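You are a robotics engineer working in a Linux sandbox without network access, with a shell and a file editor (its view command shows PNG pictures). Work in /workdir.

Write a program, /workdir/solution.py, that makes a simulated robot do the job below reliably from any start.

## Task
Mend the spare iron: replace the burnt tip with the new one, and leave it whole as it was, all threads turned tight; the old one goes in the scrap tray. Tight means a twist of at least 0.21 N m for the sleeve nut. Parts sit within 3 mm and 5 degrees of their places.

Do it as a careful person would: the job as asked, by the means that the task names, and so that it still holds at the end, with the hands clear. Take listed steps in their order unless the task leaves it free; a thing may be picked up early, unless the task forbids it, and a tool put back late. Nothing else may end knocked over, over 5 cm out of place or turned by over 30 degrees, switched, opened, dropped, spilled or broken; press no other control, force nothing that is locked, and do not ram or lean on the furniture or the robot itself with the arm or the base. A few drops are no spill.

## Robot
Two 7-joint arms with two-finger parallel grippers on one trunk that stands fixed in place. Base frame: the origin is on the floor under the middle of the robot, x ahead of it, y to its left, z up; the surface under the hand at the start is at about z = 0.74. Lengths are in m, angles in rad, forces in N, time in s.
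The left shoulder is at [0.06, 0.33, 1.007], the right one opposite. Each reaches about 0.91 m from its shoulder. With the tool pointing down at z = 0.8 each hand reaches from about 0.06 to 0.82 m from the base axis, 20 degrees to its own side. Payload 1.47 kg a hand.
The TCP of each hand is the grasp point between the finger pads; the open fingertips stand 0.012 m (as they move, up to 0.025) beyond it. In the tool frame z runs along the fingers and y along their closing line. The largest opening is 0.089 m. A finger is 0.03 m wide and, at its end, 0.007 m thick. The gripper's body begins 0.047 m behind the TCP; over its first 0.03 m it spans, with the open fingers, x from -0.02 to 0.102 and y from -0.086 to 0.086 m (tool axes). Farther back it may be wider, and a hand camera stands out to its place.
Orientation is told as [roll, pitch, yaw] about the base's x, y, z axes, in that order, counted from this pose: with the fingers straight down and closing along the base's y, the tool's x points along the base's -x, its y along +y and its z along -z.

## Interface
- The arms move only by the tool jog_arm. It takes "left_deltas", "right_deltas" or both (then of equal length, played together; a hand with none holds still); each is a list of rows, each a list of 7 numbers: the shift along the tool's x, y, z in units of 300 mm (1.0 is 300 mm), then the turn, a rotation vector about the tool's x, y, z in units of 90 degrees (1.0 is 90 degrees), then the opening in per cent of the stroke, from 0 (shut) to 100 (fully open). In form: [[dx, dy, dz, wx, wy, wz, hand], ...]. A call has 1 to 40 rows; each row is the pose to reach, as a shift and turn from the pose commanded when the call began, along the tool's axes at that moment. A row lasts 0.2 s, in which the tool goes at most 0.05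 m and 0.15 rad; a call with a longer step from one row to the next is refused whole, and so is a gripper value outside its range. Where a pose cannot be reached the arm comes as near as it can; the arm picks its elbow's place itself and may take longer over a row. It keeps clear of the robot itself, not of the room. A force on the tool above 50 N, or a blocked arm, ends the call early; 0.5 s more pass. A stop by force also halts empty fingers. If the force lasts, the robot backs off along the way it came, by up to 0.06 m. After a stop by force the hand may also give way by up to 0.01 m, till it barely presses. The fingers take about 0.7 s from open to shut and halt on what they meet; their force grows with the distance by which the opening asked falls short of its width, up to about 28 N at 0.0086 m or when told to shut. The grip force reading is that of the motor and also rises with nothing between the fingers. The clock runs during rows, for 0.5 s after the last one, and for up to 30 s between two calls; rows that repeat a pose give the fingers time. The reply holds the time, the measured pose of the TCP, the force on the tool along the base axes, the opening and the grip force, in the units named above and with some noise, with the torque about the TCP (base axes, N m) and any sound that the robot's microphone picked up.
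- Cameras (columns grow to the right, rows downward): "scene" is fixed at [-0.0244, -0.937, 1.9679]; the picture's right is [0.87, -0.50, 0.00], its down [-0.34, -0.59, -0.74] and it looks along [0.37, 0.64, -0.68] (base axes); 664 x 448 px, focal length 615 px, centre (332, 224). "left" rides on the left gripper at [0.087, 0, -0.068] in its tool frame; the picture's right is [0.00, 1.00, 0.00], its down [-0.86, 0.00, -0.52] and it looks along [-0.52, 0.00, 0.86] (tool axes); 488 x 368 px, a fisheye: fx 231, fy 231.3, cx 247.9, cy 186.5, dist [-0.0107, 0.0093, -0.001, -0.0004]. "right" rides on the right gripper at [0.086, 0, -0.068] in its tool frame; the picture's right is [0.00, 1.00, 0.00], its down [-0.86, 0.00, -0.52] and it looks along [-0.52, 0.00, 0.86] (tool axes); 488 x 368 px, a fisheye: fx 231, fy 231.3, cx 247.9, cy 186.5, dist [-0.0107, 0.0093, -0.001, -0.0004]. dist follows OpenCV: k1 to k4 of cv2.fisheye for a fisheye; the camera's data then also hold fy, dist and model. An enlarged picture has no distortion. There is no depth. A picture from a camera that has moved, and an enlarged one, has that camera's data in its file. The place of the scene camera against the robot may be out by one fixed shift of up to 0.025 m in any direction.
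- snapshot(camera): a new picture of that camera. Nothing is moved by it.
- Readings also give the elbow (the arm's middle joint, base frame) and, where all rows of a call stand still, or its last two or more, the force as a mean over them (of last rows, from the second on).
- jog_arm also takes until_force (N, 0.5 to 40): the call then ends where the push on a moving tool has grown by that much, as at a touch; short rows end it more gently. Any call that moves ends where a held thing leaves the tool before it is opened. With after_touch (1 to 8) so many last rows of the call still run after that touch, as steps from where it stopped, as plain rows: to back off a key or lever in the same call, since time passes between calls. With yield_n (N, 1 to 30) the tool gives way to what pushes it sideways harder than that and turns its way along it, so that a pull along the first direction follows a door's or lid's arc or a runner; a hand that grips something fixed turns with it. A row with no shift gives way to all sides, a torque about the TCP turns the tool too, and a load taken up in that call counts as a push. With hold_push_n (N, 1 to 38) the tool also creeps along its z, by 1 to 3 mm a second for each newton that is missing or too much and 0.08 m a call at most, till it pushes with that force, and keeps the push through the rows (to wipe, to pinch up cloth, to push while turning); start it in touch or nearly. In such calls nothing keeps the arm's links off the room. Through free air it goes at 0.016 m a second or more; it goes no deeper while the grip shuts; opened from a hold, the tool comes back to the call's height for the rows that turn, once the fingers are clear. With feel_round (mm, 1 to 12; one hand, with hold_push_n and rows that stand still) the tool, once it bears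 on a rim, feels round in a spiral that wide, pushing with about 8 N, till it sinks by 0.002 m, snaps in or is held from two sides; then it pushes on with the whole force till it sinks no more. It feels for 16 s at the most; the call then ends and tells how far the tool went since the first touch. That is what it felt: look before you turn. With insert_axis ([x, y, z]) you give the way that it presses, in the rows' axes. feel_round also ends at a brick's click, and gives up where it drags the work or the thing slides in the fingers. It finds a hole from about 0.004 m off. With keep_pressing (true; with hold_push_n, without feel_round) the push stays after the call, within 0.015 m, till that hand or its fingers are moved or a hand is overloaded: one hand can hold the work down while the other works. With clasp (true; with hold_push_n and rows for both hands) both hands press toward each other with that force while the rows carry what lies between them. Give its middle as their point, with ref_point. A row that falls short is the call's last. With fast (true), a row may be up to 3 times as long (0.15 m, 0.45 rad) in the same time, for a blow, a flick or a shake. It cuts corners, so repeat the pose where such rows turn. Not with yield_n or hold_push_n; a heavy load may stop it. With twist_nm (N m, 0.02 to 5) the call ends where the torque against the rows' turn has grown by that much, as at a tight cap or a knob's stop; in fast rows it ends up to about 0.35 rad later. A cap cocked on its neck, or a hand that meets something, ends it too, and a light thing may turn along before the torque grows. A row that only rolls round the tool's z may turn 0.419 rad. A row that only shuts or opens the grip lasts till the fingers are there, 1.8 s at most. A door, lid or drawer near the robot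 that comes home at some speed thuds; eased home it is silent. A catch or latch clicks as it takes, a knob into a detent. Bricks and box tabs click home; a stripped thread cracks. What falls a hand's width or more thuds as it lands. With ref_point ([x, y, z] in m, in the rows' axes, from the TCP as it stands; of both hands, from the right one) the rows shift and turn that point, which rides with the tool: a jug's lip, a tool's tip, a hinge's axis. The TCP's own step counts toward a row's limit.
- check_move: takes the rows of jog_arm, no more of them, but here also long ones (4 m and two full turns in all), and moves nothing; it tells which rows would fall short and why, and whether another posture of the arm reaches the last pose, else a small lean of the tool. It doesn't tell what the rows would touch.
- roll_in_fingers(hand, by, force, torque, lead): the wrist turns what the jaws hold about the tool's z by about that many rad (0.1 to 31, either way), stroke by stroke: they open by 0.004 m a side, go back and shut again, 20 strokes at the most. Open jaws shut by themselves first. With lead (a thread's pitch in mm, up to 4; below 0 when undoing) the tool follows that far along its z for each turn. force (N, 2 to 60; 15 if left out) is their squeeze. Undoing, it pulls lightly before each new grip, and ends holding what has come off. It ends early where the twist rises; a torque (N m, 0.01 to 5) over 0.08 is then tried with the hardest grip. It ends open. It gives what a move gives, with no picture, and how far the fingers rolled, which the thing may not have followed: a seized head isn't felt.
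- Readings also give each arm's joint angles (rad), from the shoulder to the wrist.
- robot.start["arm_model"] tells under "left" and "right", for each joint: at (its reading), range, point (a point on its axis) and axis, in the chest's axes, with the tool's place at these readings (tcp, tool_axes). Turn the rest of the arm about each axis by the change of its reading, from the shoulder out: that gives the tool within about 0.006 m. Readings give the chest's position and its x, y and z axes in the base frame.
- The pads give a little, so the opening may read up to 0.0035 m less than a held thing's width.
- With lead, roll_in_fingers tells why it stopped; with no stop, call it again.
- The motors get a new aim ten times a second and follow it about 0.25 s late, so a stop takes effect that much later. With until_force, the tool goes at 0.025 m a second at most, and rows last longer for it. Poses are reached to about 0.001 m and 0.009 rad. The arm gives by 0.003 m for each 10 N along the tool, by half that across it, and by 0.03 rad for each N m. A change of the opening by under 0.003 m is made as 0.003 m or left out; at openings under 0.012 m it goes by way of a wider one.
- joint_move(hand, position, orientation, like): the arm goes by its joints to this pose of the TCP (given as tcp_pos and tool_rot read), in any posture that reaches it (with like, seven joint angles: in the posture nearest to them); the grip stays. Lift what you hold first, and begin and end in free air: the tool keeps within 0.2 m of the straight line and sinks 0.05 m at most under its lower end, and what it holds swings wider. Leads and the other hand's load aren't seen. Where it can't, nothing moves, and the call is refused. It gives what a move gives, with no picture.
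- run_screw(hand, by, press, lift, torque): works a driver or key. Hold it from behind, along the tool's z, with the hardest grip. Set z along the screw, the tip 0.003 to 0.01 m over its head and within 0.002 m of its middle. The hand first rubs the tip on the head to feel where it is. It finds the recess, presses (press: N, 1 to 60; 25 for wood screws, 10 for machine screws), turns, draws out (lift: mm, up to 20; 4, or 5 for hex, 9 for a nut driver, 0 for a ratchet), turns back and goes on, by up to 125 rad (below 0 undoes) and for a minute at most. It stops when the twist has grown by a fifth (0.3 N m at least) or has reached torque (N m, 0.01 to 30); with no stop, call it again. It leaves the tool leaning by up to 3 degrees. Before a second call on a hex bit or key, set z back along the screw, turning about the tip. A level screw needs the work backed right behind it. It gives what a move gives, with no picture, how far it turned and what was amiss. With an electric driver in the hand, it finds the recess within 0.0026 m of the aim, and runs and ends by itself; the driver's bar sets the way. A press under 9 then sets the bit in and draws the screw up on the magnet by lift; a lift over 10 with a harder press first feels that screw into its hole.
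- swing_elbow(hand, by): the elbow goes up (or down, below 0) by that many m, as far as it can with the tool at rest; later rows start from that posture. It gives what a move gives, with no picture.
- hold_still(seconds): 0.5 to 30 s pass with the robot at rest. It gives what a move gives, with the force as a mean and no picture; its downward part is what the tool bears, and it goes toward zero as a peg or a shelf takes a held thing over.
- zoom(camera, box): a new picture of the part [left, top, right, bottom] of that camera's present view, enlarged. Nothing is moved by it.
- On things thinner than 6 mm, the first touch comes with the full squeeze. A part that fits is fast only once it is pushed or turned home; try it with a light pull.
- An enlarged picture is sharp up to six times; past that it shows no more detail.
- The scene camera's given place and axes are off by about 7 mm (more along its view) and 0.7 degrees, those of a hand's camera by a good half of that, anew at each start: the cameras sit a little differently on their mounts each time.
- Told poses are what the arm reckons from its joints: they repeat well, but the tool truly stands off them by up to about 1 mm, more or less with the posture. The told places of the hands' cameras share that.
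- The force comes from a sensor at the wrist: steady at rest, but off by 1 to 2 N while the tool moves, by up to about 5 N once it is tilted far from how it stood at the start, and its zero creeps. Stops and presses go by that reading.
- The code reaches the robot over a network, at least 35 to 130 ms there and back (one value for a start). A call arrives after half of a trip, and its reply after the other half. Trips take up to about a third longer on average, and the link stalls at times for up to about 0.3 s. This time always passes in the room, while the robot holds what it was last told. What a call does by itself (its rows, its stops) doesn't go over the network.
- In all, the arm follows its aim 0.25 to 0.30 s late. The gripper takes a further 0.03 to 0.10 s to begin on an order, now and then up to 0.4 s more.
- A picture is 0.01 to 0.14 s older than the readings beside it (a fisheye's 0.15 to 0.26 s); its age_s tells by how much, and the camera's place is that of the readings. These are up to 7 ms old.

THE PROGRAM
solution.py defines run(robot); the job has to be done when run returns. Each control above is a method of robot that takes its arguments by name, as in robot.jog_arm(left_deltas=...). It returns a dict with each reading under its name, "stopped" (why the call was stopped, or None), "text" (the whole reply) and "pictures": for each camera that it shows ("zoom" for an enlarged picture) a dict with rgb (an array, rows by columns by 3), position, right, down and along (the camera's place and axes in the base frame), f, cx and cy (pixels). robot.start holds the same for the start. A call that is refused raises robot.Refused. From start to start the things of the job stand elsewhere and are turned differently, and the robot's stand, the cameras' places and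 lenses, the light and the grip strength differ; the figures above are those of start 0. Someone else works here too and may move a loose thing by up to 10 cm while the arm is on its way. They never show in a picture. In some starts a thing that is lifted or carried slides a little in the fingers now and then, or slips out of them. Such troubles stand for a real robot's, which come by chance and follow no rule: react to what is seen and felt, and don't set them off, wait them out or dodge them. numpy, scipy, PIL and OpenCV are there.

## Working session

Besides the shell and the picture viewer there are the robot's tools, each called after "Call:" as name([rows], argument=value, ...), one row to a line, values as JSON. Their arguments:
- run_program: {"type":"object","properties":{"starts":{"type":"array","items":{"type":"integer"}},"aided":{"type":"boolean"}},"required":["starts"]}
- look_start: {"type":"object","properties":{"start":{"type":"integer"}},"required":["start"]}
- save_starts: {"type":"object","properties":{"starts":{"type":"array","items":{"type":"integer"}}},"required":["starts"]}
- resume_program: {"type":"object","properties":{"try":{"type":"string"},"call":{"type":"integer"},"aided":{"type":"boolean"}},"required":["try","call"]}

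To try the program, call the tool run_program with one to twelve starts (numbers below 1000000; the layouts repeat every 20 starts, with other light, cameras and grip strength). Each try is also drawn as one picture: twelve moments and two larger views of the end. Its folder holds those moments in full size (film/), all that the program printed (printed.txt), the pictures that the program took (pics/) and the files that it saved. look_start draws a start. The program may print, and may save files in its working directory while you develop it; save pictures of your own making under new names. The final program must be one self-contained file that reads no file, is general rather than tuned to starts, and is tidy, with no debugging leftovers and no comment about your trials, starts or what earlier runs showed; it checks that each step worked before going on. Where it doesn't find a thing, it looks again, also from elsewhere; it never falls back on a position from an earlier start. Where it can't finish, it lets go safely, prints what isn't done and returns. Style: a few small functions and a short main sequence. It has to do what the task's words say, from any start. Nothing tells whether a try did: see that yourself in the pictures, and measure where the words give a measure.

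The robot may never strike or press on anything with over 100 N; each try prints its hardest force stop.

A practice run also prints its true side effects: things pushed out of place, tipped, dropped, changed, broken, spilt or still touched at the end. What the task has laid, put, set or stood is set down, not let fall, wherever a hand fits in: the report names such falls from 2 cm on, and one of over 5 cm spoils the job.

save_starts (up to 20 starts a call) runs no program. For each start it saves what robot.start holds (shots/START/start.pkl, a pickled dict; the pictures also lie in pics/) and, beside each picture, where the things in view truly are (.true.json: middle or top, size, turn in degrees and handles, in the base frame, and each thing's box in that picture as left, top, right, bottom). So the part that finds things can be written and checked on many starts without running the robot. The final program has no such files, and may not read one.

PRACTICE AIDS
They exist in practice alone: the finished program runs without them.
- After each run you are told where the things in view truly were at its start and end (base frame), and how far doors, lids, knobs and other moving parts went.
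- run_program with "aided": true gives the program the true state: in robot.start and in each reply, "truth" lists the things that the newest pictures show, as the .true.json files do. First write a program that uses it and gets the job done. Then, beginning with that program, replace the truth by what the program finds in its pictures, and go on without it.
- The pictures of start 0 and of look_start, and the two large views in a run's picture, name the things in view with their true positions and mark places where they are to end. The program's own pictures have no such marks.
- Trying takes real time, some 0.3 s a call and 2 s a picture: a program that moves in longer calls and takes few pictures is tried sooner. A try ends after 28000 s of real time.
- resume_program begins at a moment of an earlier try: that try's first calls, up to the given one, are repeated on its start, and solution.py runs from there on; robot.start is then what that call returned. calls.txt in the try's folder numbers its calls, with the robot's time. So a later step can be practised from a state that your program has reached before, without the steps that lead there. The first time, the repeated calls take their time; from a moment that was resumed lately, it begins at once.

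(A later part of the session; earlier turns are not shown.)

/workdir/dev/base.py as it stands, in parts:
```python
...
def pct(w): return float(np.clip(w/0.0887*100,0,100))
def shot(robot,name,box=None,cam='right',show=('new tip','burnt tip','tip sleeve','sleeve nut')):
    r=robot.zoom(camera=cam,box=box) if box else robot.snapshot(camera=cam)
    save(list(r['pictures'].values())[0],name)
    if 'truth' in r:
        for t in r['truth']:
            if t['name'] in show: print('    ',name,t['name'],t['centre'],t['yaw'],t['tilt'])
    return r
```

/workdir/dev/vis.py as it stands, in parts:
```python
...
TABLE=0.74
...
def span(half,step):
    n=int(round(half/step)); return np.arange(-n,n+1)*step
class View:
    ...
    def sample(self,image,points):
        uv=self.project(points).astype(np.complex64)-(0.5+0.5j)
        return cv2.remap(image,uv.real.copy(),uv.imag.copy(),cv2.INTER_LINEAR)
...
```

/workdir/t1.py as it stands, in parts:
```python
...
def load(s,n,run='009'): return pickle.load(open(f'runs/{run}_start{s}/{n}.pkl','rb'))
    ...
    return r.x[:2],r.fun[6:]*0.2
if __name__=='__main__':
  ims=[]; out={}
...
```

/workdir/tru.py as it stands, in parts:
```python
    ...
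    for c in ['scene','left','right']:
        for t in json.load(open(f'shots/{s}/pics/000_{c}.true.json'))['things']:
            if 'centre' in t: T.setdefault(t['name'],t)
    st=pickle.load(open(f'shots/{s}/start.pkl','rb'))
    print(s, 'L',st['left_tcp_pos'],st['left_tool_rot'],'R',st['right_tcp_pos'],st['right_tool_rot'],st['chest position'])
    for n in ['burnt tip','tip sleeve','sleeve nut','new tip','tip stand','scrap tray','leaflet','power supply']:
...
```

View /workdir/v.png

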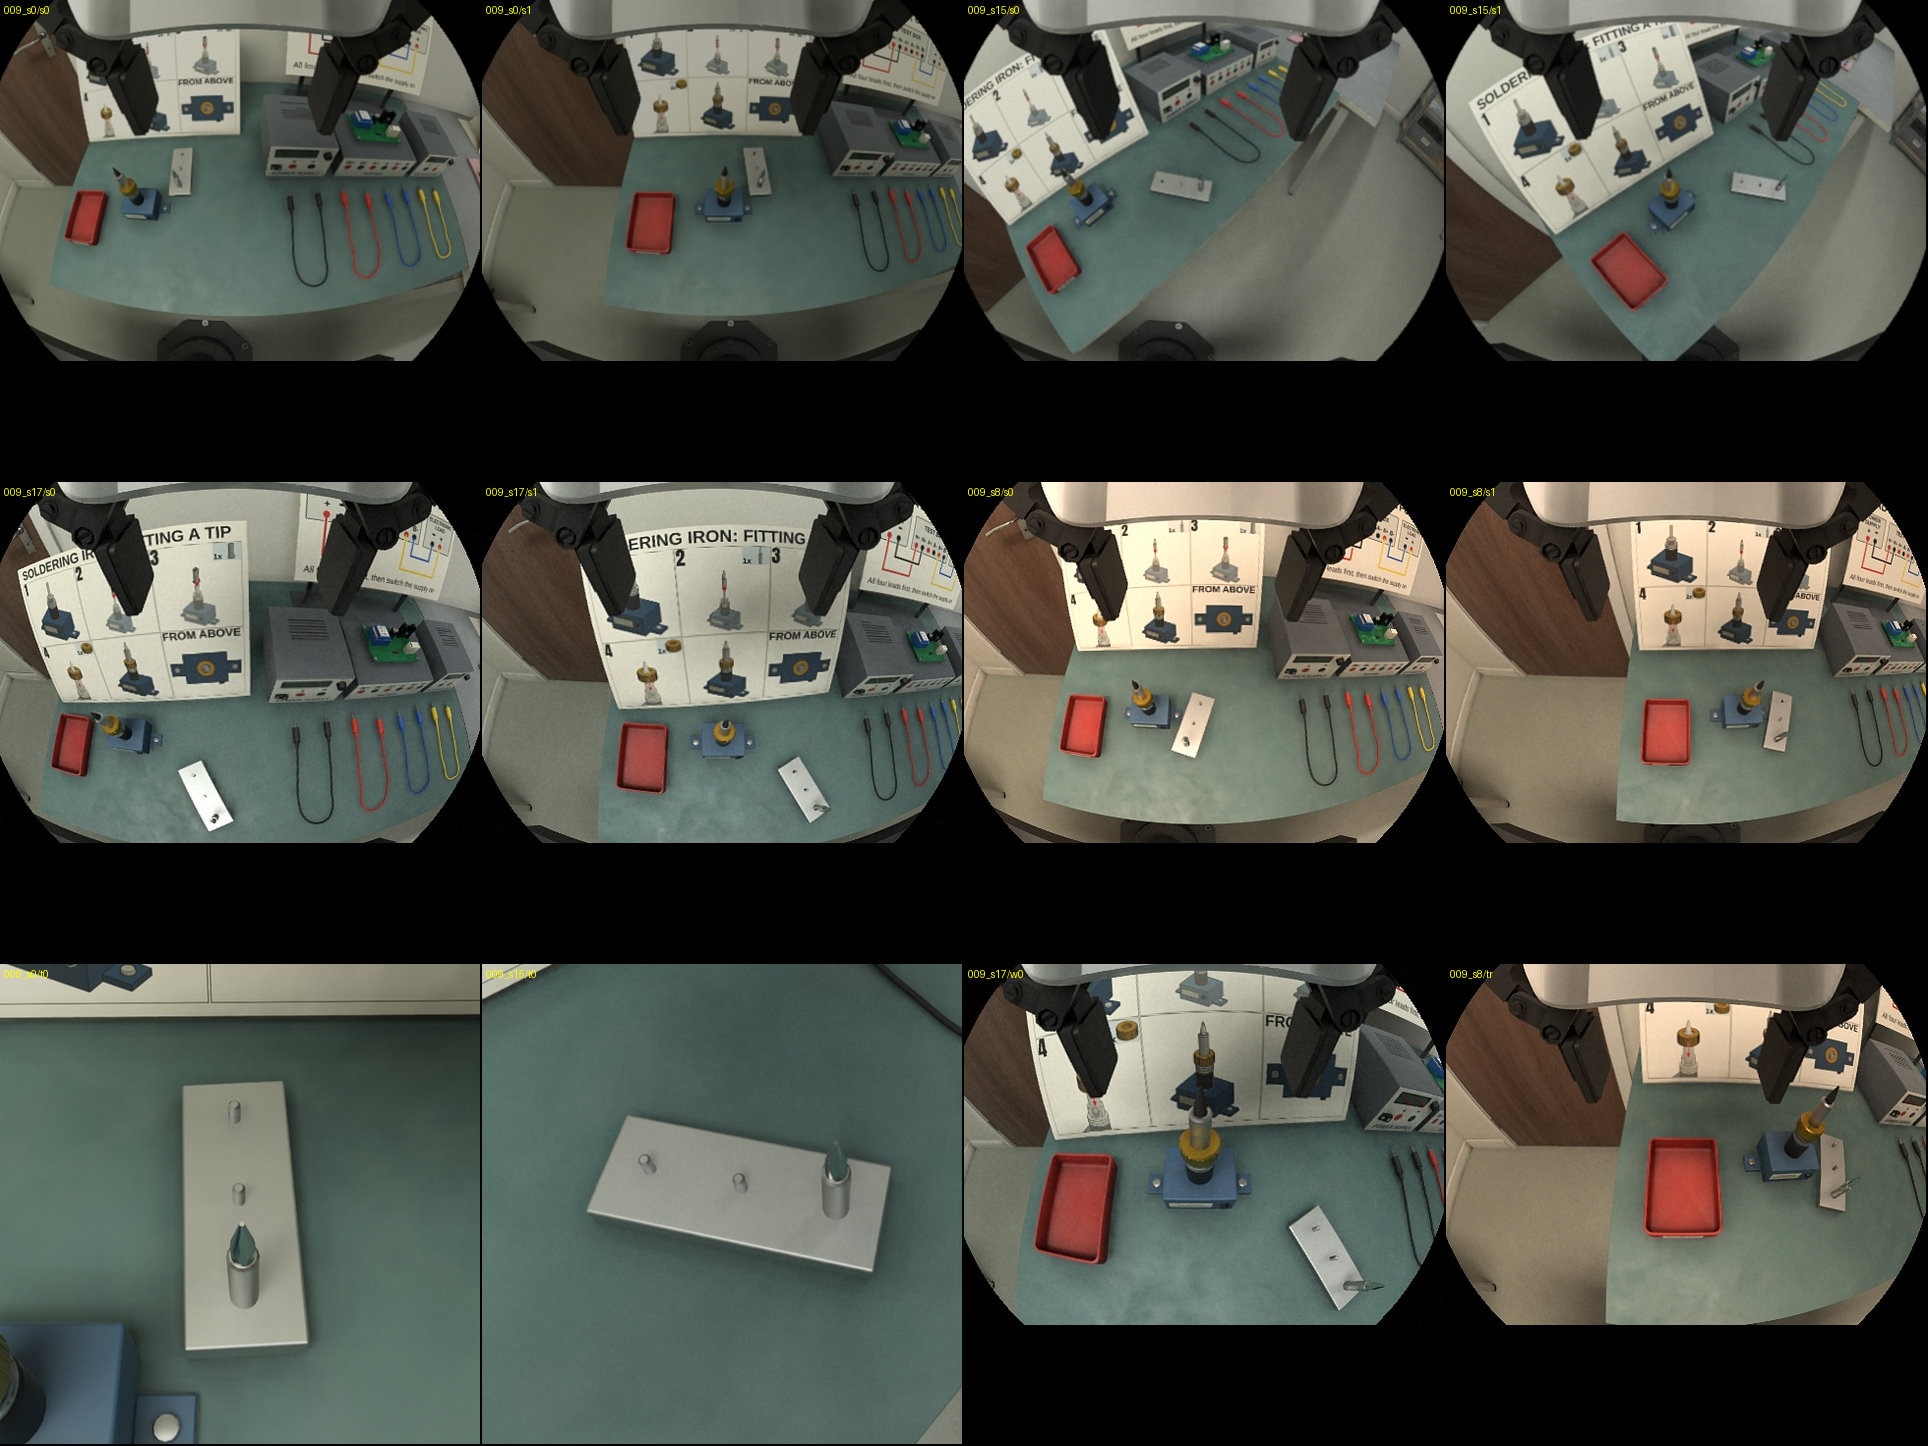

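View /workdir/start0/pics/000_scene.png

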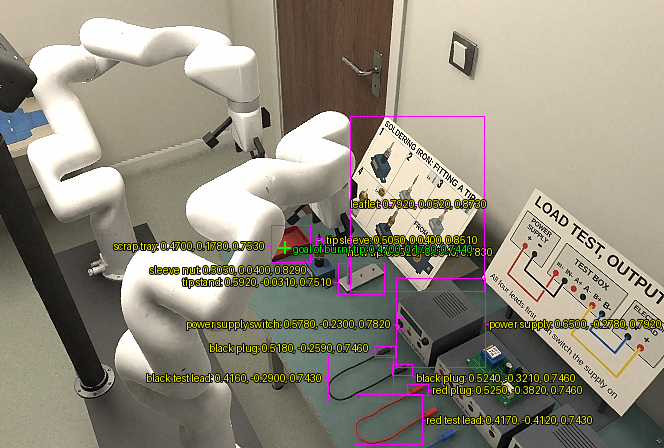

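```bash
cd /workdir; cat > t4.py <<'E'
from t1 import *
import json
def start(s):
    st=pickle.load(open(f'shots/{s}/start.pkl','rb')); T={}
    for c in ['scene','left','right']:
        for t in json.load(open(f'shots/{s}/pics/000_{c}.true.json'))['things']:
            if 'centre' in t: T.setdefault(t['name'],t)
    return st,T
def sheet(c,half,step,z):
    a=span(half,step); x,y=np.meshgrid(c[0]-a,c[1]-a,indexing='ij'); return np.dstack([x,y,np.full_like(x,z)])
def mat(v,c):
    cells=sheet(c,0.3,0.002,TABLE)
    L=v.sample(v.light,cells)
    near=np.linalg.norm(cells[...,:2]-c[:2],axis=-1)<0.2
    hue=cv2.GaussianBlur(L-L.mean(2,keepdims=True),(0,0),1.5)
    edge=np.linalg.norm(cv2.morphologyEx(L,cv2.MORPH_GRADIENT,np.ones((3,3))),axis=-1)
    return L,hue,edge,near
if __name__=='__main__':
    ims=[]
    for s in range(20):
        st,T=start(s); v=View(st['pictures']['right'],np.zeros(6)); c=np.array(T['tip sleeve']['centre'])
        L,hue,edge,near=mat(v,c)
        ref=np.median(hue[near],0); d=np.linalg.norm(hue-ref,axis=-1)
        im=np.clip(np.exp(L)-12,0,255).astype(np.uint8)
        m=np.dstack([np.clip(d/0.3,0,1),np.clip(edge/0.4,0,1),np.zeros_like(d)])*255
        ims.append(cv2.resize(np.hstack([im,m.astype(np.uint8)]),(480,240),interpolation=cv2.INTER_AREA))
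        print(s,ref.round(2),st['right_tcp_pos'],st['right_tool_rot'])
    cv2.imwrite('v.png',np.vstack([np.hstack(ims[i:i+4]) for i in range(0,20,4)])[...,::-1])
E
python t4.py
```

```text
0 [-0.09  0.09  0.  ] [0.4485, -0.1133, 1.0534] [0.0, 0.0, 0.0]
1 [-0.11  0.09  0.02] [0.4268, -0.1787, 1.0725] [0.0, -0.002, 0.002]
2 [-0.13  0.08  0.04] [0.3784, -0.2657, 1.125] [0.004, -0.002, 0.002]
3 [-0.14  0.07  0.07] [0.4046, -0.2242, 1.0524] [-0.002, 0.0, -0.002]
4 [-0.13  0.08  0.04] [0.384, -0.078, 1.0844] [0.0, 0.0, 0.0]
5 [-0.05  0.1  -0.05] [0.4259, -0.1817, 1.0529] [0.0, -0.002, 0.0]
6 [-0.1   0.09  0.01] [0.3455, -0.1853, 1.1281] [0.0, 0.0, -0.002]
7 [-0.13  0.08  0.04] [0.34, -0.1942, 1.1431] [-0.002, 0.0, 0.002]
8 [-0.01  0.07 -0.06] [0.3346, -0.2044, 1.116] [0.0, 0.0, 0.0]
9 [-0.08  0.08  0.  ] [0.3807, -0.092, 1.0961] [-0.002, 0.0, 0.0]
10 [-0.09  0.09 -0.  ] [0.4204, -0.1952, 1.046] [0.0, -0.002, 0.0]
11 [-0.08  0.07  0.01] [0.3716, -0.2756, 1.0928] [0.0, -0.001, 0.002]
12 [-0.11  0.09  0.03] [0.37, -0.1288, 1.0894] [0.0, 0.0, 0.0]
13 [-0.07  0.08 -0.01] [0.3572, -0.1601, 1.1503] [0.0, 0.0, 0.002]
14 [-0.1   0.08  0.02] [0.444, -0.1286, 1.0612] [-0.004, 0.001, 0.0]
15 [-0.12  0.08  0.03] [0.4264, -0.1808, 1.0776] [0.0, 0.0, -0.002]
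16 [-0.09  0.07  0.02] [0.389, -0.0403, 1.048] [0.0, 0.0, 0.003]
17 [-0.09  0.07  0.02] [0.3809, -0.091, 1.1438] [0.0, -0.002, 0.0]
18 [-0.    0.05 -0.05] [0.3643, -0.1442, 1.1517] [0.0, 0.0, 0.002]
19 [-0.11  0.09  0.02] [0.3871, -0.0611, 1.1274] [0.002, -0.002, -0.002]
```

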